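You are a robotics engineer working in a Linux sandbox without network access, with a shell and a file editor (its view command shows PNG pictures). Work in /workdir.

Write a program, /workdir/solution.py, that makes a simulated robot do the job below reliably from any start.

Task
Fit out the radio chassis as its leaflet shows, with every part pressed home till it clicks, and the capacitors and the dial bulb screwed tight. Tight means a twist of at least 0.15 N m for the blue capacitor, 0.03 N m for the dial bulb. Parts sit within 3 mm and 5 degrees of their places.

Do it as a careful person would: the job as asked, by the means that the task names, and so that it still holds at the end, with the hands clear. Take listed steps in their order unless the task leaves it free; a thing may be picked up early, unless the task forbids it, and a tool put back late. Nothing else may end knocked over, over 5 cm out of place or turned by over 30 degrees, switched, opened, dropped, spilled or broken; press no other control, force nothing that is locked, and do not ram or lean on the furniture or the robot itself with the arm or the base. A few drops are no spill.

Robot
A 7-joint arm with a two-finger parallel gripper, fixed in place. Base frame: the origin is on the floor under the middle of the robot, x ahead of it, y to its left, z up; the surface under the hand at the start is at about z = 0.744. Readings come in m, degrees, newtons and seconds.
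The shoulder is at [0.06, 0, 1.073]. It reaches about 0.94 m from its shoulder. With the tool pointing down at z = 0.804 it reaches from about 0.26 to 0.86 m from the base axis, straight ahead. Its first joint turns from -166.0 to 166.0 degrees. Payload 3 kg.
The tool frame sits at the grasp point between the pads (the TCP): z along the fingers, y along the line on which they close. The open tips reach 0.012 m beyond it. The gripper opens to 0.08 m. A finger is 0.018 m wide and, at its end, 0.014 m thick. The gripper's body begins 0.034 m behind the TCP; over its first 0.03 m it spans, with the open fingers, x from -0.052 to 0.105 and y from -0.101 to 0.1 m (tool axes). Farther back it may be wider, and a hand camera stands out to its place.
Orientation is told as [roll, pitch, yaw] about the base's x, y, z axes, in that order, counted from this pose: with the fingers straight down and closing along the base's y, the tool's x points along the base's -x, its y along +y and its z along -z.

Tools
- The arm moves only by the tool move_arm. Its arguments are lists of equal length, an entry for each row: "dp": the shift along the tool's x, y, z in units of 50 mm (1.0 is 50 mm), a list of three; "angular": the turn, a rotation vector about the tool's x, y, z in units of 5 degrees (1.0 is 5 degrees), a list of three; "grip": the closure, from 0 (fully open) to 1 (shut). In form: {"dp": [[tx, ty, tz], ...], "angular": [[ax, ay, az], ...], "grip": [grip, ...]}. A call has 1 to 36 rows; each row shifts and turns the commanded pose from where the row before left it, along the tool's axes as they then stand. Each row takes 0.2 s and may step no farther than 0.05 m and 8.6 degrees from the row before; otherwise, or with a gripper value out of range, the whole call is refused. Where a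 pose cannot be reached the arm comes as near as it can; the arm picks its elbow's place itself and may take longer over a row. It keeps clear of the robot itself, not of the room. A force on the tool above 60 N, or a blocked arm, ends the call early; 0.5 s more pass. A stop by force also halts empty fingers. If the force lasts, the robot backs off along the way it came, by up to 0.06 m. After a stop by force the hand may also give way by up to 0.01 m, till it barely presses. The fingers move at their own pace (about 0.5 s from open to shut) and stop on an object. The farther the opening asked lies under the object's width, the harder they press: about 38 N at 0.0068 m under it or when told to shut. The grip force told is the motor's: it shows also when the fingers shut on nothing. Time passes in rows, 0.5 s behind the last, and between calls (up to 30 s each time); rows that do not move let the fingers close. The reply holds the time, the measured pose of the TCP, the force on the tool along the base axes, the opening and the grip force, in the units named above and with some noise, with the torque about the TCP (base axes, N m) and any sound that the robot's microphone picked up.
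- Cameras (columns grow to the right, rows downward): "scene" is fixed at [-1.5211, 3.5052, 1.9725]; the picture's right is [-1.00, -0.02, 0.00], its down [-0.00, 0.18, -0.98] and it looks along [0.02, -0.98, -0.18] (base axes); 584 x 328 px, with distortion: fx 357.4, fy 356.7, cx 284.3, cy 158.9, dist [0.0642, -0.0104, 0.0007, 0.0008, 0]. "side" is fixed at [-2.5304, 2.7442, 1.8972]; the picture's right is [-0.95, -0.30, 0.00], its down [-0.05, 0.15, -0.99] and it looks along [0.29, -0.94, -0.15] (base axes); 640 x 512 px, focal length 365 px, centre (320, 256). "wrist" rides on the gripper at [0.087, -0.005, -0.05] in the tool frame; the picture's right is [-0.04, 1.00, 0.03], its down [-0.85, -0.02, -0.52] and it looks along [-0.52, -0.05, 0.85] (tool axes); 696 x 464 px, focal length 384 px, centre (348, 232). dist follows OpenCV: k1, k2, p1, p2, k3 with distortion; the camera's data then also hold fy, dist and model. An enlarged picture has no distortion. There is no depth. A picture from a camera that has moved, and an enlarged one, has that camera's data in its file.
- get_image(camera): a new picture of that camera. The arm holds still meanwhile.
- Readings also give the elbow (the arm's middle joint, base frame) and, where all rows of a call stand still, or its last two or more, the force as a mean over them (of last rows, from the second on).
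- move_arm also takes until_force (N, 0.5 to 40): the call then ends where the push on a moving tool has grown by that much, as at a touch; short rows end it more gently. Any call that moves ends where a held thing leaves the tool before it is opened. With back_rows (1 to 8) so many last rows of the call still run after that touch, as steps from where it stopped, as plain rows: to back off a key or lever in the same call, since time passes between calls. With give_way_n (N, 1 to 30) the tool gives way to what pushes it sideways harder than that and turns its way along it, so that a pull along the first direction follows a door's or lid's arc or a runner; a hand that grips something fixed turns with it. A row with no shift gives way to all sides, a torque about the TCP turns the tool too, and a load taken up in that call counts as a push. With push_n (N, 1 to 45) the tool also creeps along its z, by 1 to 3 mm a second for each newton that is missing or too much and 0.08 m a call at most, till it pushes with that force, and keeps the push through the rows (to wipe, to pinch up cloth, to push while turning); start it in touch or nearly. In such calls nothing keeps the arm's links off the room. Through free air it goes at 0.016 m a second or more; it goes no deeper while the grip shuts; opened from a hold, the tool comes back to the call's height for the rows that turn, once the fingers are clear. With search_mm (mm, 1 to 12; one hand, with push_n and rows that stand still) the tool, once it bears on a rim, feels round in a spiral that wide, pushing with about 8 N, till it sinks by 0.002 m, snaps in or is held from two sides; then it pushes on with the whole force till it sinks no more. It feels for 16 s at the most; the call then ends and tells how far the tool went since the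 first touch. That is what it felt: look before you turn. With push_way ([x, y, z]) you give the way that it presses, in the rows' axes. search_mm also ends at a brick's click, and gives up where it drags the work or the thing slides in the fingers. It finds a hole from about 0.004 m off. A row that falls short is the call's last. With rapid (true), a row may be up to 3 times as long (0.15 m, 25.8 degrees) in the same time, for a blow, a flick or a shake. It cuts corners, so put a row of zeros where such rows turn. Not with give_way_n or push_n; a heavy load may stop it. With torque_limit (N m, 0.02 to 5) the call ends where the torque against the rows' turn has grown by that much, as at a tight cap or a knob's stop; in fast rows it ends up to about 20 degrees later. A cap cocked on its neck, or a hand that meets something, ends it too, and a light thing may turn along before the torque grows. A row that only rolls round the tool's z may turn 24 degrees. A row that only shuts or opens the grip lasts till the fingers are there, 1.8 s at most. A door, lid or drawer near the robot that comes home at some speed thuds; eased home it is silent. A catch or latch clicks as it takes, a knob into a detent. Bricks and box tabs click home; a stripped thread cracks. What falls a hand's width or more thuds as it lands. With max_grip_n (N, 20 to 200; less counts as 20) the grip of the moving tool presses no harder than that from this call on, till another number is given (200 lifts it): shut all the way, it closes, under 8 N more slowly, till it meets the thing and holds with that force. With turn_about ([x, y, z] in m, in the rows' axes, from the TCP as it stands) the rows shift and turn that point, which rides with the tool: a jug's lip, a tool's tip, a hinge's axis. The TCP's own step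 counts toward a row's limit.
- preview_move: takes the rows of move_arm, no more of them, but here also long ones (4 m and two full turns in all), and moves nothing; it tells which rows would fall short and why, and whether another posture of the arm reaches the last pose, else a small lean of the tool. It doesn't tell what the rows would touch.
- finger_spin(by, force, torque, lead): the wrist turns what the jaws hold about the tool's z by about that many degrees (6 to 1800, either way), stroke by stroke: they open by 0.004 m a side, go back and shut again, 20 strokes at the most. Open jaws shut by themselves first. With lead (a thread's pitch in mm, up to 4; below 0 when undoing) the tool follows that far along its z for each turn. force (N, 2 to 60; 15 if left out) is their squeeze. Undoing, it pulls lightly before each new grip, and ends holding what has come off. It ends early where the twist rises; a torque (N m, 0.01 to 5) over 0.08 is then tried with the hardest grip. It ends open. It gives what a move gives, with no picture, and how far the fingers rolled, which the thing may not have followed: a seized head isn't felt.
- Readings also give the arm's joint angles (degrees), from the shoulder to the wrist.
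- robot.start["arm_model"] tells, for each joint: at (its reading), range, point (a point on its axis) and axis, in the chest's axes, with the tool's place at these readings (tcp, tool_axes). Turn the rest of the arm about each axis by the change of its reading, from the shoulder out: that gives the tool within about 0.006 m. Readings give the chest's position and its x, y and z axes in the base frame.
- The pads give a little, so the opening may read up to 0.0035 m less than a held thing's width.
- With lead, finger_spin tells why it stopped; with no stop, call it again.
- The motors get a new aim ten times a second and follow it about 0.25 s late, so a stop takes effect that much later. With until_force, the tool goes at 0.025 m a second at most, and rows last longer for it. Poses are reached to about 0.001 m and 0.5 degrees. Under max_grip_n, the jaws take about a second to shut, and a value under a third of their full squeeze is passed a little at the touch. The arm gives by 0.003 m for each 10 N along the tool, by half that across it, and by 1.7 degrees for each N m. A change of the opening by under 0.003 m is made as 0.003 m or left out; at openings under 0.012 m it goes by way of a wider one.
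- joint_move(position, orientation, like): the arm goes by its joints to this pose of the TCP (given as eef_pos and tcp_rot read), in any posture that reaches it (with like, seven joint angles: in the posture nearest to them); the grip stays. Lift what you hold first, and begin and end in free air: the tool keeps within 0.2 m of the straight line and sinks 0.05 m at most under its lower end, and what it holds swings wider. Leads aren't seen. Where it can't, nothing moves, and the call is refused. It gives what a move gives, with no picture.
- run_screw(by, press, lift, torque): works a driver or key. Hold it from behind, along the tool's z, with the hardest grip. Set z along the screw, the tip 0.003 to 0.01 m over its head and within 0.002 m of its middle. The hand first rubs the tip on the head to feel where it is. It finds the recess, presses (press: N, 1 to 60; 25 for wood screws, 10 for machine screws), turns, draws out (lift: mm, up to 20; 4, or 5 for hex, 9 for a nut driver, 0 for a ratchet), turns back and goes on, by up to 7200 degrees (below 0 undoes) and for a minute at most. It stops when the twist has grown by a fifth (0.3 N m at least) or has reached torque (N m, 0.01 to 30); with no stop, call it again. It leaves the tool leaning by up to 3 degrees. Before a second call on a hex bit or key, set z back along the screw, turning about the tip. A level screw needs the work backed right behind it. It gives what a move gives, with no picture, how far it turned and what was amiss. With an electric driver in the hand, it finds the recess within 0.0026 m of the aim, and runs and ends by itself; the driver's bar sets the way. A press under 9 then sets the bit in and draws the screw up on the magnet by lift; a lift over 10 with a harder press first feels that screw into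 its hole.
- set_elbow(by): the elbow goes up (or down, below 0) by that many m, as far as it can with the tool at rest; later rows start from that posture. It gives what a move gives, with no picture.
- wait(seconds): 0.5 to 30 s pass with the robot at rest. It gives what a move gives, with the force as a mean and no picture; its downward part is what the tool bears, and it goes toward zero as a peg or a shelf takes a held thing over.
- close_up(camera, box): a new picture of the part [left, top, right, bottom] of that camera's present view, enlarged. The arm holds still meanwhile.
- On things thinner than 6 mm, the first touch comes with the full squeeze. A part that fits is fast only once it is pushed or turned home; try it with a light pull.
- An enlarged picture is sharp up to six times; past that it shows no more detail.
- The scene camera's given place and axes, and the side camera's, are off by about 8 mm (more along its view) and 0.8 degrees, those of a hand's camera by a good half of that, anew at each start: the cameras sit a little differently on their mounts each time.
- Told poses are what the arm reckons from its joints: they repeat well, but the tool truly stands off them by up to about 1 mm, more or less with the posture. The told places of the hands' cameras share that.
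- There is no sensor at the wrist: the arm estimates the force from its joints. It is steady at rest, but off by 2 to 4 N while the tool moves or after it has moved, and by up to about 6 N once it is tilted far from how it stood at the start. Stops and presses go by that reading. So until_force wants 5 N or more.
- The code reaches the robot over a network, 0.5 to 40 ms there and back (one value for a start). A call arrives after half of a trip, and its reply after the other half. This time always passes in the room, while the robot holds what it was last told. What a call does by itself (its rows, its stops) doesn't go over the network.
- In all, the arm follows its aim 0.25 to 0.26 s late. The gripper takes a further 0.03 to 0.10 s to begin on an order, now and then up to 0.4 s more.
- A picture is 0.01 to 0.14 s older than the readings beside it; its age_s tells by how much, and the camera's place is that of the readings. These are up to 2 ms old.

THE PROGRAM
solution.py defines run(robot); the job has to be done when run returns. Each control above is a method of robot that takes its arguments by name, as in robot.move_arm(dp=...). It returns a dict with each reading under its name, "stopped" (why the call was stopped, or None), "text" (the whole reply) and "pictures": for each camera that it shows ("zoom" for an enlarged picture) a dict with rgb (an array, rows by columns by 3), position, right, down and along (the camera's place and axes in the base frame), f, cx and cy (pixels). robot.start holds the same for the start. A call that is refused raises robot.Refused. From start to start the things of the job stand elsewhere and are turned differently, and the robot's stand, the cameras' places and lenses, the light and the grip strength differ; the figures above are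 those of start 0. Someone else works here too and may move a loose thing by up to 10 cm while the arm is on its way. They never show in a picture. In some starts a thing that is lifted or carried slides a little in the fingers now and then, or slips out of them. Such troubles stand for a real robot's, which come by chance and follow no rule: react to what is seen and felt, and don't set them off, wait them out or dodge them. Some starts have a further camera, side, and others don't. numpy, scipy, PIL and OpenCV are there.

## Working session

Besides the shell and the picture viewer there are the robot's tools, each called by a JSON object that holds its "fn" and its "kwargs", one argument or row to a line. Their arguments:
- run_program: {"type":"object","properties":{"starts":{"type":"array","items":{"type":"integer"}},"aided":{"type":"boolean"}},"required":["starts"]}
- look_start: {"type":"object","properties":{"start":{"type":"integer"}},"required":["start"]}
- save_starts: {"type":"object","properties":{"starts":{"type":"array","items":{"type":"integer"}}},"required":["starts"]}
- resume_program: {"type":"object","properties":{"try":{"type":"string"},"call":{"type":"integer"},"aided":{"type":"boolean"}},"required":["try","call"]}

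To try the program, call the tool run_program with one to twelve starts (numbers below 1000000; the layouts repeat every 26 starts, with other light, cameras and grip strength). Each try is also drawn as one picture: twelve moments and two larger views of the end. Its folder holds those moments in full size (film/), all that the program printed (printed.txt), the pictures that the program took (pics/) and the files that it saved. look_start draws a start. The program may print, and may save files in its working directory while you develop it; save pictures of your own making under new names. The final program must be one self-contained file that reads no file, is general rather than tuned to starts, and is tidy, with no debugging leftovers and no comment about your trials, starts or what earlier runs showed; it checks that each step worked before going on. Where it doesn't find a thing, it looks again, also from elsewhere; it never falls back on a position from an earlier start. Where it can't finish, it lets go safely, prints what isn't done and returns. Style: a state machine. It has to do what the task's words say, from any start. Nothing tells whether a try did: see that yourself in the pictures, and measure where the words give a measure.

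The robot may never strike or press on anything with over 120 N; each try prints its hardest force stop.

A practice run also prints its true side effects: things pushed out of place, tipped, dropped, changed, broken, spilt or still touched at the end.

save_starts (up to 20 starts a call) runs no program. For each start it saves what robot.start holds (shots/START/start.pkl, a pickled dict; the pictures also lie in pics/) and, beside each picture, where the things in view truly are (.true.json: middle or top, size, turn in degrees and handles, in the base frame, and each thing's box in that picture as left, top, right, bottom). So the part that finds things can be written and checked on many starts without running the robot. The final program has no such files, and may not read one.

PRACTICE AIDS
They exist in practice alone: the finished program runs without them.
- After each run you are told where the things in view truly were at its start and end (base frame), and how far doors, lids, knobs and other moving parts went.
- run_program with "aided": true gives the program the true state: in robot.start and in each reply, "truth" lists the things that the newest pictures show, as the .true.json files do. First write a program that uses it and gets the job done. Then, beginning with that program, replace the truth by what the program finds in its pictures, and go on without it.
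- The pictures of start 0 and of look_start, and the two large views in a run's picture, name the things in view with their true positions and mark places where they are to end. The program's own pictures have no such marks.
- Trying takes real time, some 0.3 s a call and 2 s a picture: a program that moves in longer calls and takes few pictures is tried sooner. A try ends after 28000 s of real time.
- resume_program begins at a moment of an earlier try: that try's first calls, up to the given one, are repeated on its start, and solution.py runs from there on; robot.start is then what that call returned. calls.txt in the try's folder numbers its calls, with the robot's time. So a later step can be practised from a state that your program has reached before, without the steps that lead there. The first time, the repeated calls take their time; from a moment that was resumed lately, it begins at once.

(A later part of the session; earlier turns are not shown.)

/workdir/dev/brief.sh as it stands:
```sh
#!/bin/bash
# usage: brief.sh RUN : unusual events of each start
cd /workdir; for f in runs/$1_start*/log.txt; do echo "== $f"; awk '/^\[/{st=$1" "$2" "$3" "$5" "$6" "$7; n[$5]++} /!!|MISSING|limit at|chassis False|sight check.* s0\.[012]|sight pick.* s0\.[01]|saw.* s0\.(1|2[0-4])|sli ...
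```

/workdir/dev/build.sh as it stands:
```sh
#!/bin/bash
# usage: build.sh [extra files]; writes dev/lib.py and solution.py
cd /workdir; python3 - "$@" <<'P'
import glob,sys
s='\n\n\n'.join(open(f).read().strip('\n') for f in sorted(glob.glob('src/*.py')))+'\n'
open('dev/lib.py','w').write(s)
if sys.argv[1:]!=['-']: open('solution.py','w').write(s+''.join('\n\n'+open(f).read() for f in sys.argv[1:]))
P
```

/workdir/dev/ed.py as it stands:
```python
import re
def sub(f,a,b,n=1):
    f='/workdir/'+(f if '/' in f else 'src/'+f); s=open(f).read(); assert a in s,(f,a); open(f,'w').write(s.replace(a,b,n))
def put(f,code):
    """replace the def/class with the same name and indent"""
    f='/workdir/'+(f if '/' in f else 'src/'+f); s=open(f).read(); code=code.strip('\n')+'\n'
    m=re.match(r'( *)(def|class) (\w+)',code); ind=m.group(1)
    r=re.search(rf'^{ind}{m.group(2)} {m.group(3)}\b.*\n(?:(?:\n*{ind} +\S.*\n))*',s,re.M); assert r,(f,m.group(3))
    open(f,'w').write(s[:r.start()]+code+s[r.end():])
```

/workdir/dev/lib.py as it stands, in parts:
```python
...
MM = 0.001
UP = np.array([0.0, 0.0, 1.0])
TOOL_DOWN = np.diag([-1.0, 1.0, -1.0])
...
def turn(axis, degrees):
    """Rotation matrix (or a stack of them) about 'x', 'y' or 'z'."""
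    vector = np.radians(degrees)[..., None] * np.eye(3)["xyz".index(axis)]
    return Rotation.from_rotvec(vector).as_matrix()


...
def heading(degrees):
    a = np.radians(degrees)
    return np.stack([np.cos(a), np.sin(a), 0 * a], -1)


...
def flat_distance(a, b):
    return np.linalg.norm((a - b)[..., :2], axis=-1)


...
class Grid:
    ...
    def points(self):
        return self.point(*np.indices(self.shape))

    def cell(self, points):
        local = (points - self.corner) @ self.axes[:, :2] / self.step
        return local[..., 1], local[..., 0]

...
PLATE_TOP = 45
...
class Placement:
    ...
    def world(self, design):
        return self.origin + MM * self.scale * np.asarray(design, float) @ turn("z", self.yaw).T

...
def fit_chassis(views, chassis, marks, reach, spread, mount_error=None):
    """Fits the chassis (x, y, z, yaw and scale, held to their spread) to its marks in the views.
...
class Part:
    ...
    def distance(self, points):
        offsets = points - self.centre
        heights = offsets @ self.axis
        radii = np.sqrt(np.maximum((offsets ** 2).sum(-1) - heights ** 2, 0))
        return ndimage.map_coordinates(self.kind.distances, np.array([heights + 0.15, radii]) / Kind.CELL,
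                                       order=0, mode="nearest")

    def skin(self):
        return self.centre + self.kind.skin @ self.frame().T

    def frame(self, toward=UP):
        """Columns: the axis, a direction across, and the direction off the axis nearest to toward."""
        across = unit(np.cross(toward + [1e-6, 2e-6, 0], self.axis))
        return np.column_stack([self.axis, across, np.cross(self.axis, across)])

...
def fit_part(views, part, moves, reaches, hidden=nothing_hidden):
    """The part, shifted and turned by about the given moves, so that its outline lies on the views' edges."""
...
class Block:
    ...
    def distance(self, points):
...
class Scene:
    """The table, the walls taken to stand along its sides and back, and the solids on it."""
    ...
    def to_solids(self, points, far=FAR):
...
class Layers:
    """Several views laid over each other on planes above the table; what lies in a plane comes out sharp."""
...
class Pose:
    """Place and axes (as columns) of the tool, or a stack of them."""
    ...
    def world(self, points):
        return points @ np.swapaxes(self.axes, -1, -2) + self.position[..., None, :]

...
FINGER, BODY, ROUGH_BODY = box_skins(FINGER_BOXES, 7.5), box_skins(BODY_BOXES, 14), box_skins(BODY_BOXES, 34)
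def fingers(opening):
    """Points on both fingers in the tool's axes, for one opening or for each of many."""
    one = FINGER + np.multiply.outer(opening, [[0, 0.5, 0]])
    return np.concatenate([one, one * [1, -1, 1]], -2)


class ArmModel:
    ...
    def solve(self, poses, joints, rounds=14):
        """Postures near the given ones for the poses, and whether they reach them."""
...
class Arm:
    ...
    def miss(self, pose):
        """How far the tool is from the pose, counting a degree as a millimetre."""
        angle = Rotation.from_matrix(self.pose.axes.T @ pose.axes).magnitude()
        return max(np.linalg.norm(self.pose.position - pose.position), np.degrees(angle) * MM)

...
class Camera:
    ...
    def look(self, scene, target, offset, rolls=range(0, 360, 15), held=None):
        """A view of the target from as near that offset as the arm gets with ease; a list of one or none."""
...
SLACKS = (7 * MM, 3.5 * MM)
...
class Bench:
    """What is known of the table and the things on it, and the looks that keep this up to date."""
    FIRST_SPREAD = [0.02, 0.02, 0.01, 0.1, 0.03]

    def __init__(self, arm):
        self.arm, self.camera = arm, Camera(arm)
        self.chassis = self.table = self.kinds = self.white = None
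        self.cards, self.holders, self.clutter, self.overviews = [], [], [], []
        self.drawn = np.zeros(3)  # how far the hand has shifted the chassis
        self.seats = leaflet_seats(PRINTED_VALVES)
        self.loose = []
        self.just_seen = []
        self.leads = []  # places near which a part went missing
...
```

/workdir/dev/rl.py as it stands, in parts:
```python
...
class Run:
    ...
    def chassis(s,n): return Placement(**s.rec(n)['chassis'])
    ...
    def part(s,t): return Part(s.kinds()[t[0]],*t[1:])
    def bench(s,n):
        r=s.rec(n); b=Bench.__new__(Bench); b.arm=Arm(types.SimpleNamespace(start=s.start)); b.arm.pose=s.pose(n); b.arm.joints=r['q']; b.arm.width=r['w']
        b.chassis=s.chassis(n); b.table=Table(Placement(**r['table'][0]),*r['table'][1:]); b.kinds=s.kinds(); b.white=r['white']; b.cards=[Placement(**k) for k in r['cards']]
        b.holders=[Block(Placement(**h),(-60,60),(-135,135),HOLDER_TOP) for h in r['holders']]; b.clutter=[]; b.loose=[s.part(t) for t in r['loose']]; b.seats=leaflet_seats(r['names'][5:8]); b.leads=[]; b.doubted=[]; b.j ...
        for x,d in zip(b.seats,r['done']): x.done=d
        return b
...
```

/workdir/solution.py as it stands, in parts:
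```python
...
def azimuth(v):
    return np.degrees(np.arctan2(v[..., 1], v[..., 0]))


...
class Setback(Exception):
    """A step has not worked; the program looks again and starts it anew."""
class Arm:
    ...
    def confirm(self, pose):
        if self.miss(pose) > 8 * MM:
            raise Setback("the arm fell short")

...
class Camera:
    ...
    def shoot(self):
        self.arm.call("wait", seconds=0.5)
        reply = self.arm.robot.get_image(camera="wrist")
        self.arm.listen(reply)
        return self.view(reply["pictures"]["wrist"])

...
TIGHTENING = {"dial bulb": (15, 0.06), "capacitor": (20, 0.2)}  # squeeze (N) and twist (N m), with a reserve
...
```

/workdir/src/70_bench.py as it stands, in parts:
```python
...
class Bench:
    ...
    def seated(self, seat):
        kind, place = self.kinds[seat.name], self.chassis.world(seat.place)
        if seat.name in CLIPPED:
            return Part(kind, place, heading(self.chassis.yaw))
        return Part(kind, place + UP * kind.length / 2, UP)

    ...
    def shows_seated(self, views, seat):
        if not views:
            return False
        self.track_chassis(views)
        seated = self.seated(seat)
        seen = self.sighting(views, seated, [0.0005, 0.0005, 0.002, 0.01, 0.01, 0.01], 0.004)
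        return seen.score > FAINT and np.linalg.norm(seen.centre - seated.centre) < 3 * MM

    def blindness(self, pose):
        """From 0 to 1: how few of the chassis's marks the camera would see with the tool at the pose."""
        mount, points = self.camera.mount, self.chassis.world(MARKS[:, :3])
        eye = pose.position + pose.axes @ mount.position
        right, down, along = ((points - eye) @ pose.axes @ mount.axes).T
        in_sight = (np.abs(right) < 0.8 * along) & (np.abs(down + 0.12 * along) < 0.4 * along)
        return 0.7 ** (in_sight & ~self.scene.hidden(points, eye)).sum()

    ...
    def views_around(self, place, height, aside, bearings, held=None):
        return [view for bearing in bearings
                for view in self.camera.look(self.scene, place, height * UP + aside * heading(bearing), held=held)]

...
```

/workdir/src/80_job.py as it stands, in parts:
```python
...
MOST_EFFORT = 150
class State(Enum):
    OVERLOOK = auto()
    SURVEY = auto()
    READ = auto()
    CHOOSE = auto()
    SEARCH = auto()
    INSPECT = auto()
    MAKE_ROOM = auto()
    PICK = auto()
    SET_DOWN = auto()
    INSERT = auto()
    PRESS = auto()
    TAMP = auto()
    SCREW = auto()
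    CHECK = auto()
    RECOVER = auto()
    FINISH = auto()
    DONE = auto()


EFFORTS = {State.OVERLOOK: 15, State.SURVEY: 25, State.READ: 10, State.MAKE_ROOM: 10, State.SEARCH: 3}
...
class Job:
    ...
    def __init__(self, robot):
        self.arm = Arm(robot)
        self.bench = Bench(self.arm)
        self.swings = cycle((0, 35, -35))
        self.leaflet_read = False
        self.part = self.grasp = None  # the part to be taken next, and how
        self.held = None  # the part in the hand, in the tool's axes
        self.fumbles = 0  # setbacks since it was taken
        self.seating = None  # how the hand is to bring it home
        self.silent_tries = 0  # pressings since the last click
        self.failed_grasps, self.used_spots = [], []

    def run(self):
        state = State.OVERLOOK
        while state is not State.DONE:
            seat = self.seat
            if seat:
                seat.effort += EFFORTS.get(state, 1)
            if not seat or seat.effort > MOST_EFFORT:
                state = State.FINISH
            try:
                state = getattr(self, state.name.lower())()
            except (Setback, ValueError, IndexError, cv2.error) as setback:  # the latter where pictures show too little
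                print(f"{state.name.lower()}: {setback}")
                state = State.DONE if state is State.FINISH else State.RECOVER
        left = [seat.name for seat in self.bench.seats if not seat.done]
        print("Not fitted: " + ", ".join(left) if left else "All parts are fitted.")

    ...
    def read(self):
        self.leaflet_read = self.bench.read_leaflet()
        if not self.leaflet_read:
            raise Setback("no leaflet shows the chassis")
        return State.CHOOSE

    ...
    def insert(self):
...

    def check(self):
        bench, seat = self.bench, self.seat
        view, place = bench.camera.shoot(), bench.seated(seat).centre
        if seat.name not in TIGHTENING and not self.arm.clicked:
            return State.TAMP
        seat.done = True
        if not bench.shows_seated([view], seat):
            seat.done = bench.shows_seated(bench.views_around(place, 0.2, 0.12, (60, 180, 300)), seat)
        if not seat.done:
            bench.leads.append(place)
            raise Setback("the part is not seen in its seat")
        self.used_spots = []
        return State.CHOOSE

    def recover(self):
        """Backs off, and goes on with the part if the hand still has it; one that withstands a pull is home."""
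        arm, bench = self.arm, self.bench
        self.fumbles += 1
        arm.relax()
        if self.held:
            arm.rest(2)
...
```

```bash
cd /workdir && sed -n '76,$p' src/30_parts.py; cat src/40_scene.py src/42_search.py; cat src/*.py | awk 'length>120' | wc -l
```

```text
    def radius_at(self, heights):
        return np.interp(heights, *self.profile.T, left=0, right=0)


@dataclass(eq=False)
class Part:
    """A part at a pose; its axis points from the foot to the top."""
    kind: Kind
    centre: np.ndarray
    axis: np.ndarray
    score: float = 0.0

    def at(self, heights):
        return self.centre + np.multiply.outer(heights, self.axis)

    @property
    def extent(self):
        return np.abs(self.axis) * self.kind.length / 2 + self.kind.radius * np.sqrt(1.0001 - self.axis ** 2)

    def distance(self, points):
        offsets = points - self.centre
        heights = offsets @ self.axis
        radii = np.sqrt(np.maximum((offsets ** 2).sum(-1) - heights ** 2, 0))
        return ndimage.map_coordinates(self.kind.distances, np.array([heights + 0.15, radii]) / Kind.CELL,
                                       order=0, mode="nearest")

    def skin(self):
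        return self.centre + self.kind.skin @ self.frame().T

    def frame(self, toward=UP):
        """Columns: the axis, a direction across, and the direction off the axis nearest to toward."""
        across = unit(np.cross(toward + [1e-6, 2e-6, 0], self.axis))
        return np.column_stack([self.axis, across, np.cross(self.axis, across)])

    def outline(self, eye):
        """Points and tangents of the edges that show from the eye."""
        kind, frame = self.kind, self.frame(eye - self.centre)
        local_eye = (eye - self.centre) @ frame

        def facing_limit(face, place):
            normal = kind.normals[face]
            return ((normal * place).sum(1) - normal[:, 0] * local_eye[0]) / (normal[:, 1] * local_eye[2] + 1e-9)

        limit = facing_limit(kind.flank_face, kind.flank)
        grazed = np.abs(limit) < 1
        corner = kind.rim_corner
        lower, upper = (np.cos(kind.rim_angle) > facing_limit(f, kind.profile[corner]) for f in (corner - 1, corner))
        shows = (lower ^ upper) | (lower & (kind.colours[corner - 1] != kind.colours[corner]))
        points = [revolve(kind.profile[corner[shows]], kind.rim_angle[shows])]
        tangents = [np.cross([1, 0, 0], points[0])]
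        for angle in (np.arccos(limit[grazed]), -np.arccos(limit[grazed])):
            points.append(revolve(kind.flank[grazed], angle))
            tangents.append(revolve(kind.normals[kind.flank_face[grazed], ::-1] * [1, -1], angle))
        points, tangents = np.concatenate(points), unit(np.concatenate(tangents))
        ray = points + np.geomspace(0.002, 0.05, 8)[:, None, None] * unit(local_eye - points)
        free = (np.hypot(ray[..., 1], ray[..., 2]) > kind.radius_at(ray[..., 0]) - 0.2 * MM).all(0)
        return self.centre + points[free] @ frame.T, tangents[free] @ frame.T


def revolve(places, angles):
    """Points at (height, radius) places, turned about the first axis away from the third."""
    height, radius = np.moveaxis(places, -1, 0)
    return np.stack(np.broadcast_arrays(height, radius * np.sin(angles), radius * np.cos(angles)), -1)


def edges_near(view, part, reach, moves, hidden):
    """Edges across the part's outline in one view.

    For each visible outline point: offsets (m) and strengths of the edges, how far the point goes across the
    outline under each of the small moves (shift and turn), its weight on each of the outline's four sides,
    and the size of a pixel there.
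    """
    points, tangents = part.outline(view.eye)
    keep = view.sees(points) & ~hidden(points, view.eye)
    points, tangents = points[keep], tangents[keep]
    pixels = view.project(points)
    size = ((points - view.eye) @ view.axes[:, 2] / view.f)[:, None]
    along = (view.project(points + 1e-5 * tangents) - pixels) * size / 1e-5
    across = unit(along)[:, ::-1] * [1, -1]
    shifted = points + 1e-5 * (moves[:, None, :3] + np.cross(moves[:, None, 3:], points - part.centre))
    slopes = ((view.project(shifted) - pixels) * across * size).sum(2).T / 1e-5

    offsets = np.linspace(-reach, reach, 25)
    span = np.maximum(0.9, reach / 12 / size)
    line = pixels[:, None] + offsets[:, None] * (across / size)[:, None]
    tone = np.array([[view.tone(line + (span * (a * across + 1.5 * b * unit(along)))[:, None])
                      for b in (-1, 0, 1)] for a in (-1, 1)])
    step = np.linalg.norm((tone[1] - tone[0]).mean(0), axis=2)
    skew = np.linalg.norm((tone[:, 2] - tone[:, 0]).mean(0), axis=2) / 1.5
    before, here, after = step[:, :-2], step[:, 1:-1], step[:, 2:]
    contrast = np.maximum(here - skew[:, 1:-1], 0) * ((here > before) & (here >= after))
    fraction = np.clip((before - after) / np.minimum(2 * (before - 2 * here + after), -1e-9), -0.5, 0.5)
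    strength = contrast ** 2 / (contrast ** 2 + 0.07 ** 2) * view.shows(line[:, 1:-1])
    height, aside, _ = ((points - part.centre) @ part.frame(view.eye - part.centre)).T
    side = np.where(np.abs(tangents @ part.axis) < 0.8, height > 0, 2 + (aside > 0))
    weights = np.eye(4)[side] * np.linalg.norm(along, axis=1, keepdims=True)
    return offsets[1:-1] + fraction * reach / 12, strength, slopes, weights, size[:, 0]


def nothing_hidden(points, eye):
    return np.zeros(len(points), bool)


def fit_part(views, part, moves, reaches, hidden=nothing_hidden):
    """The part, shifted and turned by about the given moves, so that its outline lies on the views' edges."""
    x, fitted = np.zeros(len(moves)), part
    for reach in reaches:
        offsets, strength, slopes, sides, size = map(
            np.concatenate, zip(*(edges_near(v, fitted, reach, moves, hidden) for v in views)))
        offsets += (slopes @ x)[:, None]
        weight, finest = sides.sum(1), np.hypot(0.7 * size, 0.25 * MM)
        for width in np.geomspace(reach / 1.5, reach / 12, 12):
            blur = np.maximum(width, finest)
            match = strength * np.exp(-0.5 * ((offsets - (slopes @ x)[:, None]) / blur[:, None]) ** 2)
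            total = (match ** 2).sum(1) + 1e-12
            weighted = slopes.T * (weight * total / (total + 0.2) / np.hypot(blur / 2, 2 * finest) ** 2)
            x = np.linalg.solve(weighted @ slopes + np.eye(len(x)), weighted @ ((match ** 2 * offsets).sum(1) / total))
        shift, twist = np.split(x @ moves, 2)
        overall = match.max(1) @ weight / (weight.sum() + 5)
        score = 1 / np.mean((sides.sum(0) + 4) / (match.max(1) @ sides + 4 * overall + 1e-9))
        fitted = Part(part.kind, part.centre + shift, spin(twist) @ part.axis, score)
    return fitted


def colour_match(views, part, white, hidden=nothing_hidden):
    """From 0 to 1: how well the views show the colours of the part's bands on its skin."""
    kind, points = part.kind, part.skin()
    normals = kind.skin_normals @ part.frame().T
    matches = areas = np.zeros(kind.skin_band.max() + 1)
    for view in views:
        to_eye = unit(view.eye - points)
        facing = (to_eye * normals).sum(1)
        seen = np.flatnonzero(facing > 0.2)
        seen = seen[view.sees(points[seen]) & ~hidden(points[seen], view.eye)]
        tones = kind.skin_tones[seen]
        tones[(kind.skin_mirrors & (2 * facing * normals[:, 2] < to_eye[:, 2]))[seen]] = COLOURS["mirrored wood"]
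        off = view.tone(view.project(points[seen])) - [view.lightness, *white[1:]] - tones[:, 0]
        off[:, 0] = 1.25 * (off[:, 0] - 0.6 * off[:, 0].sum() / (len(off) + 1))
        match = 1 / (1 + (((off / tones[:, 1]) ** 2).sum(1) / 7) ** 2)
        matches = matches + np.bincount(kind.skin_band[seen], (facing[seen] - 0.2) * match, len(areas))
        areas = areas + np.bincount(kind.skin_band[seen], facing[seen] - 0.2, len(areas))
    return float(np.exp(np.average(np.log(matches / (areas + 1e-9) + 0.03), weights=np.sqrt(areas) + 1e-9)))


def fit_held(view, tool, part, hidden):
    """The part as it now lies between the pads; it has slid or swung only if that explains the view clearly better."""
    view = copy(view)
    view.clear = np.full_like(view.clear, 255)
    moves = np.kron(np.eye(2), tool.axes.T)
    moves[4, :3] = np.cross(tool.axes[:, 1], part.centre - tool.position)
    aside, better = (0.003, 1.5) if angle_between(tool.axes[:, 2], -UP) > 30 else (0.0007, 1.13)
    firm = moves * np.array([0.0004, 0.0003, 0.0007, 0.003, 0.005, 0.003])[:, None]
    loose = moves * np.array([aside, 0.0003, 0.004, 0.003, 0.08, 0.003])[:, None]
    stayed = fit_part([view], part, firm, (0.002, 0.001), hidden)
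    starts = [replace(part, centre=part.centre - sunk * MM * UP + swung * moves[4, :3],
                      axis=spin(swung * moves[4, 3:]) @ part.axis)
              for sunk, swung in ((0, 0), (4, 0), (-4, 0), (8, 0), (12, 0), (0, 0.12), (0, -0.12))]
    slid = max((fit_part([view], start, loose, (0.004, 0.002, 0.001), hidden) for start in starts), key=lambda p: p.score)
    return slid if slid.score > max(better * stayed.score, 0.35) else stayed
# ---------------------------------------------------------------- what is in the way

FAR = 0.06
CHASSIS_BOXES = [((-160, 160), (-100, 100), PLATE_TOP),  # the plate
                 ((-148, -62), (38, 90), 85),  # the tuning capacitor
                 ((-159, -139), (55, 73), 103), ((-71, -51), (55, 73), 103),  # the clips of the rod
                 ((-138, -127.8), (-8, 8), 63.5), ((-108.2, -98), (-8, 8), 63.5),  # the clips of the fuse
                 ((83, 152), (46, 82), 101), ((95, 140), (33, 95), 90)]  # the transformer


class Block:
    """A box that stands on the table, perhaps with rounded corners or a sloping front."""

    def __init__(self, frame, x_range, y_range, height, rounding=0.0, slope=None):
        self.frame, self.rounding, self.slope = frame, rounding, slope
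        self.middle = np.array([np.mean(x_range), np.mean(y_range), 0])
        self.half = np.array([np.ptp(x_range) / 2, np.ptp(y_range) / 2, height])
        self.centre = frame.world(self.middle + UP * height / 2)
        self.extent = np.abs(turn("z", frame.yaw)) @ (self.half * [1, 1, 0.5]) * MM * frame.scale

    def distance(self, points):
        local = self.frame.design(points) - self.middle
        beyond = np.abs(local) - self.half
        aside = corner_distance(*(beyond[:, :2] + self.rounding).T) - self.rounding
        distance = corner_distance(aside, beyond[:, 2])
        if self.slope:
            distance = np.maximum(distance, (local + [0, self.half[1], 0]) @ turn("x", self.slope)[:, 2])
        return distance * MM * self.frame.scale


def chassis_blocks(chassis):
    sockets = [((x - r, x + r), (y - r, y + r), 57, r)
               for name, r in SOCKET_RADIUS.items() for x, y in SOCKETS[name]]
    return [Block(chassis, *box) for box in CHASSIS_BOXES + sockets]


def card_block(card):
    x, y = CARD_WIDTH / 2 + 4, CARD_DEPTH / 2 + 3
    return Block(card, (-x, x), (-y, y), CARD_HEIGHT + 5, slope=CARD_SLOPE)


@dataclass
class Scene:
    """The table, the walls taken to stand along its sides and back, and the solids on it."""
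    table: Table
    solids: list

    @property
    def parts(self):
        return [solid for solid in self.solids if isinstance(solid, Part)]

    def without(self, *things):
        return Scene(self.table, [s for s in self.solids if s not in things])

    def to_solids(self, points, far=FAR):
        flat = points.reshape(-1, 3)
        distance = np.full(len(flat), far)
        x, y, z = np.ascontiguousarray(flat.T)
        low, high = np.array([(c.min(initial=9), c.max(initial=-9)) for c in (x, y, z)]).T
        for solid in self.solids:
            first, last = solid.centre - solid.extent - far, solid.centre + solid.extent + far
            if (first < high).all() and (last > low).all():
                near = np.flatnonzero((z < last[2]) & (x > first[0]) & (x < last[0]) & (y > first[1]) & (y < last[1]))
                distance[near] = np.minimum(distance[near], solid.distance(flat[near]))
        return distance.reshape(points.shape[:-1])

    def to_walls(self, points):
        return self.table.margins(points)[..., [0, 2, 3]].min(-1)

    def height(self, points):
        return points[..., 2] - self.table.frame.origin[2]

    def clearance(self, points, far=FAR):
        return np.minimum.reduce([self.to_solids(points, far), self.to_walls(points), self.height(points)])

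    def hidden(self, points, eye):
        ray = points + np.linspace(0.004, 0.14, 18)[:, None, None] * unit(eye - points)
        return (self.to_solids(ray, MM) < 0.5 * MM).any(0)
# ---------------------------------------------------------------- finding loose things

HOLDER_HALF, HOLDER_TOP, HOLE_FLOOR, CRADLE_AXIS = (60, 135), 16, 8, 29.3
CLIPPED = ("fuse", "aerial rod")
FAINT, FAIR, CLEAR = 0.14, 0.2, 0.35  # scores of a part in the views


class Layers:
    """Several views laid over each other on planes above the table; what lies in a plane comes out sharp."""
    STEP, RISE = 2 * MM, 5 * MM

    def __init__(self, views, origin, yaw, x_range, y_range):
        self.views, self.grid = views, Grid(origin, turn("z", yaw), x_range, y_range, self.STEP)

    def patches(self, height):
        """For each view: the cells that it shows well, their tones, and where and how steeply it sees them."""
        for view in self.views:
            above = view.eye[2] - self.grid.corner[2]
            cells, grid = self.grid.window(view.eye + view.axes[:, 2] * above / 2, max(0.75 * above, 0.22))
            if min(grid.shape) > 8:
                yield cells, *view.rectify(grid, height), view.steepness(grid)

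    def edges(self, height):
        total, weights = np.zeros(self.grid.shape, np.complex64), np.full(self.grid.shape, 0.02, np.float32)
        for cells, tone, valid, steepness in self.patches(height):
            total[cells] += steepness ** 5 * edge_field(tone, valid, 0.06, 0.6)
            weights[cells] += steepness ** 5 * valid
        return total / weights

    def agreement(self, height):
        """How well the fine detail of the views agrees."""
        total = np.zeros(self.grid.shape + (3,), np.float32)
        squares, weights, weight_squares = np.zeros((3,) + self.grid.shape, np.float32)
        for cells, tone, valid, steepness in self.patches(height):
            detail = cv2.GaussianBlur(tone, (0, 0), 0.6) - cv2.GaussianBlur(tone, (7, 7), 1.6)
            energy = cv2.transform(detail * detail, np.ones((1, 3)))
            weight = cv2.erode(valid.astype(np.uint8), np.ones((7, 7))) * steepness ** 3
            gain = weight / np.sqrt(cv2.blur(energy, (5, 5)) + 0.02 ** 2)
            total[cells] += detail * cv2.merge([gain] * 3)
            squares[cells] += energy * gain ** 2
            weights[cells] += weight
            weight_squares[cells] += weight ** 2
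        shared = cv2.transform(total * total, np.ones((1, 3))) - squares
        return cv2.GaussianBlur(shared / (weights ** 2 - weight_squares + 0.3), (0, 0), 1.5)


def find_holders(layers, scale):
    size = MM * scale
    outline = box_outline(*np.array(HOLDER_HALF) * size / layers.STEP, 1)
    score, angle = match_outline(layers.edges(HOLDER_TOP * size), *outline, range(180), 0.7)
    yaw, (x, y) = azimuth(layers.grid.axes[:, 0]), HOLDER_HALF
    return [Block(Placement(layers.grid.point(*cell), yaw + angle[cell], scale), (-x, x), (-y, y), HOLDER_TOP)
            for cell in peaks(score, 0.27, 45, 2)]


class Clutter:
    """Whatever else rises from the table, as one solid."""
    LEVELS = np.arange(0, 0.046, 0.004)

    def __init__(self, layers, scene):
        self.grid, points = layers.grid, layers.grid.points()
        best = np.argmax([layers.agreement(level) + (0.08 if level == 0 else -level) for level in self.LEVELS], 0)
        heights = self.LEVELS[cv2.medianBlur(best.astype(np.uint8), 5)]
        known = scene.to_solids(points + 0.01 * UP, 0.02) < 0.012
        raised = (heights > 0.006) & ~known & (scene.table.margins(points).min(-1) > 0.04)
        disc = cv2.getStructuringElement(cv2.MORPH_ELLIPSE, (7, 7))
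        patches = ndimage.label(ndimage.binary_opening(ndimage.binary_fill_holes(raised), disc))[0]
        raised = ndimage.binary_erosion((patches > 0) & (np.bincount(patches.ravel())[patches] > 90))
        raised[0, 0] = True
        aside, nearest = ndimage.distance_transform_edt(~raised, return_indices=True)
        self.aside = self.grid.step * np.float32(aside - ndimage.distance_transform_edt(raised))
        self.tops = np.float32(ndimage.maximum_filter(heights * raised, 5)[tuple(nearest)] + 2 * MM)
        low, high = points.min((0, 1)), points.max((0, 1)) + UP * self.tops.max()
        self.centre, self.extent = (high + low) / 2, (high - low) / 2

    def distance(self, points):
        cells = tuple(np.clip(np.round(c).astype(int), 0, n - 1) for c, n in zip(self.grid.cell(points), self.grid.shape))
        return corner_distance(self.aside[cells], points[:, 2] - self.grid.corner[2] - self.tops[cells])


def resting_ways(kind):
    """For each way to rest: the top that bears the part, the heights of its middle and of its clearest outline,
    and that outline's radius if the part stands."""
    ways = [(top, floor * kind.mm + kind.radius, floor * kind.mm + kind.radius, None)
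            for top, floor in ((0, 0), (HOLDER_TOP, HOLDER_TOP), (PLATE_TOP, PLATE_TOP + 4))]
    if kind.name in CLIPPED:
        return ways + [(HOLDER_TOP, CRADLE_AXIS * kind.mm, CRADLE_AXIS * kind.mm, None)]
    shoulder, radius = kind.profile[kind.profile[:, 1] > 0.95 * kind.radius][-1]
    for top, floor in ((0, 0), (HOLDER_TOP, HOLE_FLOOR), (HOLDER_TOP, HOLDER_TOP)):
        middle = floor * kind.mm + kind.length / 2
        ways.append((top, middle, middle + shoulder, radius))
    return ways


def propose_parts(layers, kinds, scene):
    """Parts at all poses at which their outline from above shows in the layers."""
    points = layers.grid.points()
    tops = np.select([scene.table.margins(points).min(-1) < 0]
                     + [scene.to_solids(points + UP * height * MM, MM) < 0 for height in (70, 30, 8, 0.1)],
                     [-1, -1, PLATE_TOP, HOLDER_TOP, -1])
    ways = [(round(level / layers.RISE), kind, top, middle, radius)
            for kind in kinds for top, middle, level, radius in resting_ways(kind)]
    for level in {way[0] for way in ways}:
        edges = layers.edges(level * layers.RISE)
        for _, kind, top, middle, radius in (way for way in ways if way[0] == level):
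            if radius:
                corners, angles = radius * np.exp(2j * np.pi * np.arange(24) / 24), [0]
            else:
                half = kind.profile[1:-1] @ [1, 1j]
                corners, angles = np.append(half, half[::-1].conj()), range(0, 360, 8)
            score, angle = match_outline(edges, *polygon_outline(corners / layers.STEP, 0.7), angles, 0.6)
            for cell in peaks(score * (tops == top), 0.25, 3, 30):
                axis = UP if radius else layers.grid.axes @ heading(angle[cell])
                for end in (1, -1):
                    yield Part(kind, points[cell] + middle * UP, end * axis, score[cell])


def best_views(views, part, count):
    """The steepest views that show the whole part."""
    order = np.argsort(-unit(np.reshape([v.eye for v in views], (-1, 3)) - part.centre)[:, 2])
    points = part.at(np.array([-0.5, 0, 0.5]) * part.kind.length)
    return list(islice((views[i] for i in order if views[i].sees(points).all()), count))


def verify(views, part, white, scene, reaches=(0.005, 0.002)):
    """The part fitted to the views, with a score for both its outline and its colours."""
    views = best_views(views, part, 5)
    if len(views) < 2:
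        return replace(part, score=0.0)
    spread = [0.004, 0.004, 0.0002, 0.01, 0.01, 0] if abs(part.axis[2]) > 0.95 else [0.004, 0.004, 0.002, 0.05, 0.05, 0.15]
    fitted = fit_part(views, part, np.diag(spread), reaches, scene.hidden)
    return replace(fitted, score=fitted.score * colour_match(views, fitted, white, scene.hidden))


def overlap(a, b):
    return np.linalg.norm(a.centre - b.centre) < 0.1 and min(a.distance(b.skin()).min(), b.distance(a.skin()).min(), a.distance(b.centre[None])[0]) < -3 * MM


def twins(part, others):
    """Those of the others that are of the part's kind and about at its place."""
    return [other for other in others if other.kind is part.kind and overlap(part, other)]


def apart(a, b):
    """The greater of the distances between the two parts' ends."""
    ends = np.array([-0.5, 0.5]) * a.kind.length
    return np.linalg.norm(a.at(ends) - b.at(ends * np.sign(a.axis @ b.axis)), axis=1).max()


def can_rest(part):
    """Only a part with a flat top stands on its head."""
    return part.axis[2] > -0.7 or part.kind.radius_at(part.kind.length / 2 - MM) > 8 * MM


def rate_parts(layers, kinds, counts, white, scene, expected=()):
    """Parts of the counted kinds that the layers' views may show; faintly will do where one was clearly known to be."""
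    candidates = {name: [] for name in counts}
    for part in filter(can_rest, propose_parts(layers, [kinds[name] for name in candidates], scene)):
        part.score *= colour_match(best_views(layers.views, part, 3)[::2], part, white)
        candidates[part.kind.name].append(part)
    likely = [part for name, parts in candidates.items()
              for part in sorted(parts, key=lambda p: -p.score)[:6 + 6 * counts[name]] if part.score > 0.08]
    likely += filter(can_rest, (replace(part, axis=end * part.axis) for part in expected for end in (1, -1)))
    fitted = [verify(layers.views, part, white, scene) for part in likely if scene.to_solids(part.centre) > 2 * MM]
    known = [part for part in expected if part.score > CLEAR]
    return [part for part in fitted
            if part.score > (FAINT if any(apart(part, other) < 5 * MM for other in twins(part, known)) else FAIR)
            and not any(overlap(part, other) for other in scene.parts)]


def select_parts(rated, counts, likelihood):
    """The likeliest of the rated parts that leave each other room, at most so many of each kind."""
    found = []
    for part in sorted(rated, key=likelihood, reverse=True):
        wanted = sum(other.kind is part.kind for other in found) < counts[part.kind.name]
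        if wanted and not any(overlap(part, other) for other in found):
            found.append(part)
    return found
18
```

```bash
cd /workdir && dev/build.sh - && cp dev/lib.py /tmp/before.py && grep -n '.\{121,\}' src/*.py
```

```text
src/30_parts.py:234:    slid = max((fit_part([view], start, loose, (0.004, 0.002, 0.001), hidden) for start in starts), key=lambda p: p.score)
src/42_search.py:77:        cells = tuple(np.clip(np.round(c).astype(int), 0, n - 1) for c, n in zip(self.grid.cell(points), self.grid.shape))
src/42_search.py:130:    spread = [0.004, 0.004, 0.0002, 0.01, 0.01, 0] if abs(part.axis[2]) > 0.95 else [0.004, 0.004, 0.002, 0.05, 0.05, 0.15]
src/42_search.py:136:    return np.linalg.norm(a.centre - b.centre) < 0.1 and min(a.distance(b.skin()).min(), b.distance(a.skin()).min(), a.distance(b.centre[None])[0]) < -3 * MM
src/50_arm.py:52:        skins.append(points[np.isin(points[:, 0], box[0]) | np.isin(points[:, 1], box[1]) | (points[:, 2] == box[2][1])])
src/50_arm.py:79:        for angle, pivot, axis, cross in zip((joints - self.zero).T[..., None, None], self.pivots, self.axes, self.crosses):
src/50_arm.py:94:            step = (slopes @ np.linalg.solve(np.swapaxes(slopes, 1, 2) @ slopes + 1e-4 * np.eye(6), miss[..., None]))[..., 0]
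src/50_arm.py:277:        return np.concatenate([ROUGH_BODY, fingers(max(self.opening, self.width))] + ([held.skin()[::7]] if held else []))
src/50_arm.py:334:        pull, lift, roll, pitch = np.array(list(product((0, 0.02, 0.05, 0.09, 0.15, 0.24), (0, 0.05, 0.11), rolls, (3, 15)))).T
src/60_plan.py:140:    options = np.array([(*shape, roll, *bite, slack) for shape, roll, bite, slack in product(shapes, rolls, bites, SLACKS)
src/60_plan.py:145:    poses = Pose(part.centre + (frames @ shifts[..., None])[..., 0], frames @ turn("y", lean) @ TOOL_DOWN @ turn("z", twist))
src/70_bench.py:62:        pushed, rolled = (Scene(self.table, solids).to_solids(rim, 2 * MM).min(1) for solids in (self.others, self.loose))
src/70_bench.py:118:        for roll, aside, height in ((90, 0.06, 0.22), (0, 0.1, 0.2), (0, -0.06, 0.3), (-80, 0.06, 0.22), (180, 0.06, 0.22)):
src/70_bench.py:119:            views += self.camera.look(scene, self.chassis.world(UP * PLATE_TOP), height * UP - aside * heading(bearing + roll),
src/70_bench.py:129:        layers = Layers(views, table.frame.origin, table.frame.yaw, (-0.72, min(table.high[0], 1)), (table.low[1], table.high[1]))
src/70_bench.py:146:            chassis, error, agreeing = fit_chassis(views + self.overviews[3:], chassis, marks, reach, self.FIRST_SPREAD, error)
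src/70_bench.py:158:        for card, aside in product(sorted(self.cards, key=lambda c: flat_distance(c.origin, self.chassis.origin)), (60, 130)):
src/80_job.py:307:        """A part that rests too high or too low to be in its own seat is pushed lightly; the hardest push comes last."""
```

```bash
cd /workdir && cat > /tmp/e.py <<'E'
import sys; sys.path.insert(0,'dev')
from ed import sub
sub('30_parts.py','''    slid = max((fit_part([view], start, loose, (0.004, 0.002, 0.001), hidden) for start in starts), key=lambda p: p.score)
''','''    slid = max((fit_part([view], start, loose, (0.004, 0.002, 0.001), hidden) for start in starts),
               key=lambda p: p.score)
''')
sub('42_search.py','''        cells = tuple(np.clip(np.round(c).astype(int), 0, n - 1) for c, n in zip(self.grid.cell(points), self.grid.shape))
''','''        cells = tuple(np.clip(np.round(c).astype(int), 0, n - 1)
                      for c, n in zip(self.grid.cell(points), self.grid.shape))
''')
sub('42_search.py','''    spread = [0.004, 0.004, 0.0002, 0.01, 0.01, 0] if abs(part.axis[2]) > 0.95 else [0.004, 0.004, 0.002, 0.05, 0.05, 0.15]
''','''    stands = abs(part.axis[2]) > 0.95
    spread = [0.004, 0.004, 0.0002, 0.01, 0.01, 0] if stands else [0.004, 0.004, 0.002, 0.05, 0.05, 0.15]
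''')
sub('42_search.py','''    return np.linalg.norm(a.centre - b.centre) < 0.1 and min(a.distance(b.skin()).min(), b.distance(a.skin()).min(), a.distance(b.centre[None])[0]) < -3 * MM
''','''    return (np.linalg.norm(a.centre - b.centre) < 0.1
            and min(a.distance(np.vstack([b.skin(), b.centre])).min(), b.distance(a.skin()).min()) < -3 * MM)
''')
sub('50_arm.py','''        skins.append(points[np.isin(points[:, 0], box[0]) | np.isin(points[:, 1], box[1]) | (points[:, 2] == box[2][1])])
''','''        x, y, z = points.T
        skins.append(points[np.isin(x, box[0]) | np.isin(y, box[1]) | (z == box[2][1])])
''')
sub('50_arm.py','''        for angle, pivot, axis, cross in zip((joints - self.zero).T[..., None, None], self.pivots, self.axes, self.crosses):
''','''        angles = (joints - self.zero).T[..., None, None]
        for angle, pivot, axis, cross in zip(angles, self.pivots, self.axes, self.crosses):
''')
sub('50_arm.py','''            step = (slopes @ np.linalg.solve(np.swapaxes(slopes, 1, 2) @ slopes + 1e-4 * np.eye(6), miss[..., None]))[..., 0]
''','''            damped = np.swapaxes(slopes, 1, 2) @ slopes + 1e-4 * np.eye(6)
            step = (slopes @ np.linalg.solve(damped, miss[..., None]))[..., 0]
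''')
sub('50_arm.py','''        return np.concatenate([ROUGH_BODY, fingers(max(self.opening, self.width))] + ([held.skin()[::7]] if held else []))
''','''        """Points on the hand and on what it holds, in the tool's axes."""
        hand = np.vstack([ROUGH_BODY, fingers(max(self.opening, self.width))])
        return np.vstack([hand, held.skin()[::7]]) if held else hand
''')
sub('50_arm.py','''        pull, lift, roll, pitch = np.array(list(product((0, 0.02, 0.05, 0.09, 0.15, 0.24), (0, 0.05, 0.11), rolls, (3, 15)))).T
''','''        options = product((0, 0.02, 0.05, 0.09, 0.15, 0.24), (0, 0.05, 0.11), rolls, (3, 15))
        pull, lift, roll, pitch = np.array(list(options)).T
''')
sub('60_plan.py','''    options = np.array([(*shape, roll, *bite, slack) for shape, roll, bite, slack in product(shapes, rolls, bites, SLACKS)
''','''    options = np.array([(*shape, roll, *bite, slack)
                        for shape, roll, bite, slack in product(shapes, rolls, bites, SLACKS)
''')
sub('60_plan.py','''    poses = Pose(part.centre + (frames @ shifts[..., None])[..., 0], frames @ turn("y", lean) @ TOOL_DOWN @ turn("z", twist))
''','''    poses = Pose(part.centre + (frames @ shifts[..., None])[..., 0],
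                 frames @ turn("y", lean) @ TOOL_DOWN @ turn("z", twist))
''')
sub('70_bench.py','''        pushed, rolled = (Scene(self.table, solids).to_solids(rim, 2 * MM).min(1) for solids in (self.others, self.loose))
''','''        pushed, rolled = (Scene(self.table, solids).to_solids(rim, 2 * MM).min(1)
                          for solids in (self.others, self.loose))
''')
sub('70_bench.py','''        for roll, aside, height in ((90, 0.06, 0.22), (0, 0.1, 0.2), (0, -0.06, 0.3), (-80, 0.06, 0.22), (180, 0.06, 0.22)):
            views += self.camera.look(scene, self.chassis.world(UP * PLATE_TOP), height * UP - aside * heading(bearing + roll),
''','''        plate = self.chassis.world(UP * PLATE_TOP)
        for roll, aside, height in self.CHASSIS_VIEWS:
            views += self.camera.look(scene, plate, height * UP - aside * heading(bearing + roll),
''')
sub('70_bench.py','''    FIRST_SPREAD = [0.02, 0.02, 0.01, 0.1, 0.03]
''','''    FIRST_SPREAD = [0.02, 0.02, 0.01, 0.1, 0.03]
    CHASSIS_VIEWS = ((90, 0.06, 0.22), (0, 0.1, 0.2), (0, -0.06, 0.3), (-80, 0.06, 0.22), (180, 0.06, 0.22))
''')
sub('70_bench.py','''        layers = Layers(views, table.frame.origin, table.frame.yaw, (-0.72, min(table.high[0], 1)), (table.low[1], table.high[1]))
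''','''        layers = Layers(views, table.frame.origin, table.frame.yaw,
                        (-0.72, min(table.high[0], 1)), (table.low[1], table.high[1]))
''')
sub('70_bench.py','''            chassis, error, agreeing = fit_chassis(views + self.overviews[3:], chassis, marks, reach, self.FIRST_SPREAD, error)
''','''            chassis, error, agreeing = fit_chassis(views + self.overviews[3:], chassis, marks, reach,
                                                   self.FIRST_SPREAD, error)
''')
sub('70_bench.py','''        for card, aside in product(sorted(self.cards, key=lambda c: flat_distance(c.origin, self.chassis.origin)), (60, 130)):
''','''        cards = sorted(self.cards, key=lambda card: flat_distance(card.origin, self.chassis.origin))
        for card, aside in product(cards, (60, 130)):
''')
sub('80_job.py','''"""A part that rests too high or too low to be in its own seat is pushed lightly; the hardest push comes last."""''',
'''"""A part that rests too high or too low to be in its own seat gets light pushes; the hardest comes last."""''')
sub('80_job.py','''            except (Setback, ValueError, IndexError, cv2.error) as setback:  # the latter where pictures show too little
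''','''            except (Setback, ValueError, IndexError, cv2.error) as setback:  # errors arise if pictures show too little
''')
E
python3 /tmp/e.py && dev/build.sh dev/hook.py && python3 -c "import ast;ast.parse(open('solution.py').read())" && grep -c '.\{121,\}' dev/lib.py; df -h /workdir | tail -1; du -sh runs
```

```text
0
/dev/vda        252G  8.5G   73G  11% /
5.3G	runs
```

View /workdir/runs/040_start121/film.png

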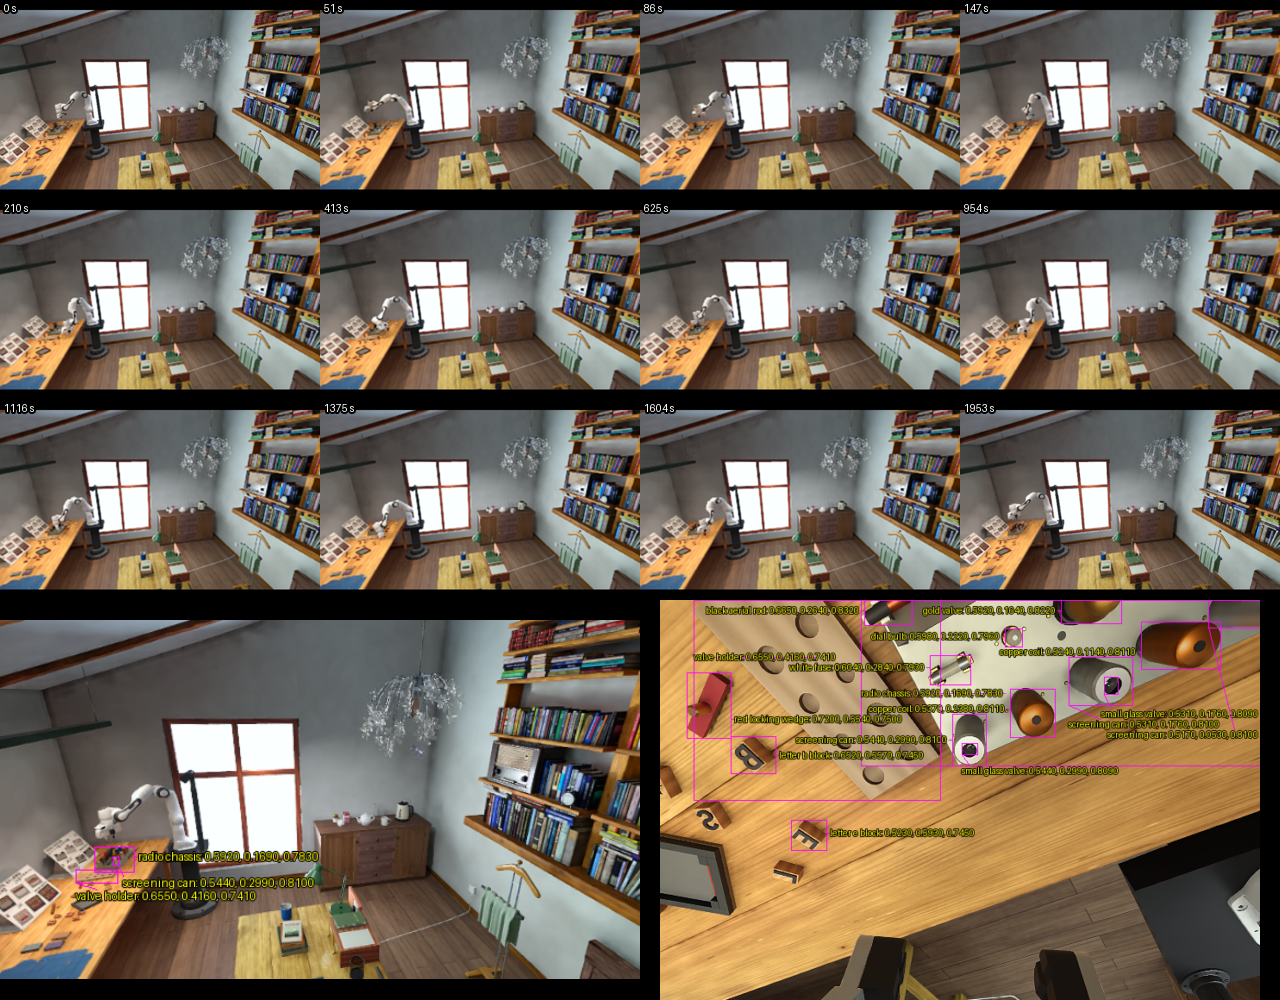

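```bash
cd /workdir && grep -l "heard.*pop" runs/*/log.txt; cat > /tmp/e.py <<'E'
import sys; sys.path.insert(0,'dev')
from ed import sub,put
sub('80_job.py','''    RECOVER = auto()
''','''    REVIEW = auto()
    RECOVER = auto()
''')
sub('80_job.py','''        self.leaflet_read = False
''','''        self.leaflet_read = self.reviewed = False
''')
sub('80_job.py','''            if seat:
                seat.effort += EFFORTS.get(state, 1)
            if not seat or seat.effort > MOST_EFFORT:
                state = State.FINISH
''','''            if seat:
                seat.effort += EFFORTS.get(state, 1)
                state = State.FINISH if seat.effort > MOST_EFFORT else state
            else:
                state = State.FINISH if self.reviewed else State.REVIEW
''')
put('80_job.py','''
    def check(self):
        view = self.bench.camera.shoot()
        if self.seat.name not in TIGHTENING and not self.arm.clicked:
            return State.TAMP
        if not self.bench.confirm(self.seat, [view]):
            raise Setback("the part is not seen in its seat")
        self.used_spots = []
        return State.CHOOSE

    def review(self):
        """Looks whether all parts still sit in their seats, but for those that the cans hide."""
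        bench, self.reviewed = self.bench, True
        middle = bench.chassis.world(UP * PLATE_TOP)
        views = bench.views_around(middle, 0.32, 0.08, azimuth(middle) + np.array([60, 300, 180]))
        for seat in bench.seats:
            if seat.name != "glass valve" and views:
                bench.confirm(seat, views)
        return State.CHOOSE
''')
sub('70_bench.py','''    def blindness(self''','''    def confirm(self, seat, views):
        """Marks the seat as done if these views or closer ones show its part in it, and tells so."""
        place, seat.done = self.seated(seat).centre, True
        if not self.shows_seated(views, seat):
            seat.done = self.shows_seated(self.views_around(place, 0.2, 0.12, (60, 180, 300)), seat)
        if not seat.done:
            self.leads.append(place)
        return seat.done

    def blindness(self''')
E
python3 /tmp/e.py && dev/build.sh dev/hook.py && python3 -c "import ast;ast.parse(open('solution.py').read())" && sed -i 's/sight check\.\* s0/sight (check|review).* s0/' dev/brief.sh
```

```text
runs/032_start8/log.txt
runs/033_start19/log.txt
runs/034_start57/log.txt
runs/037_start19/log.txt
```

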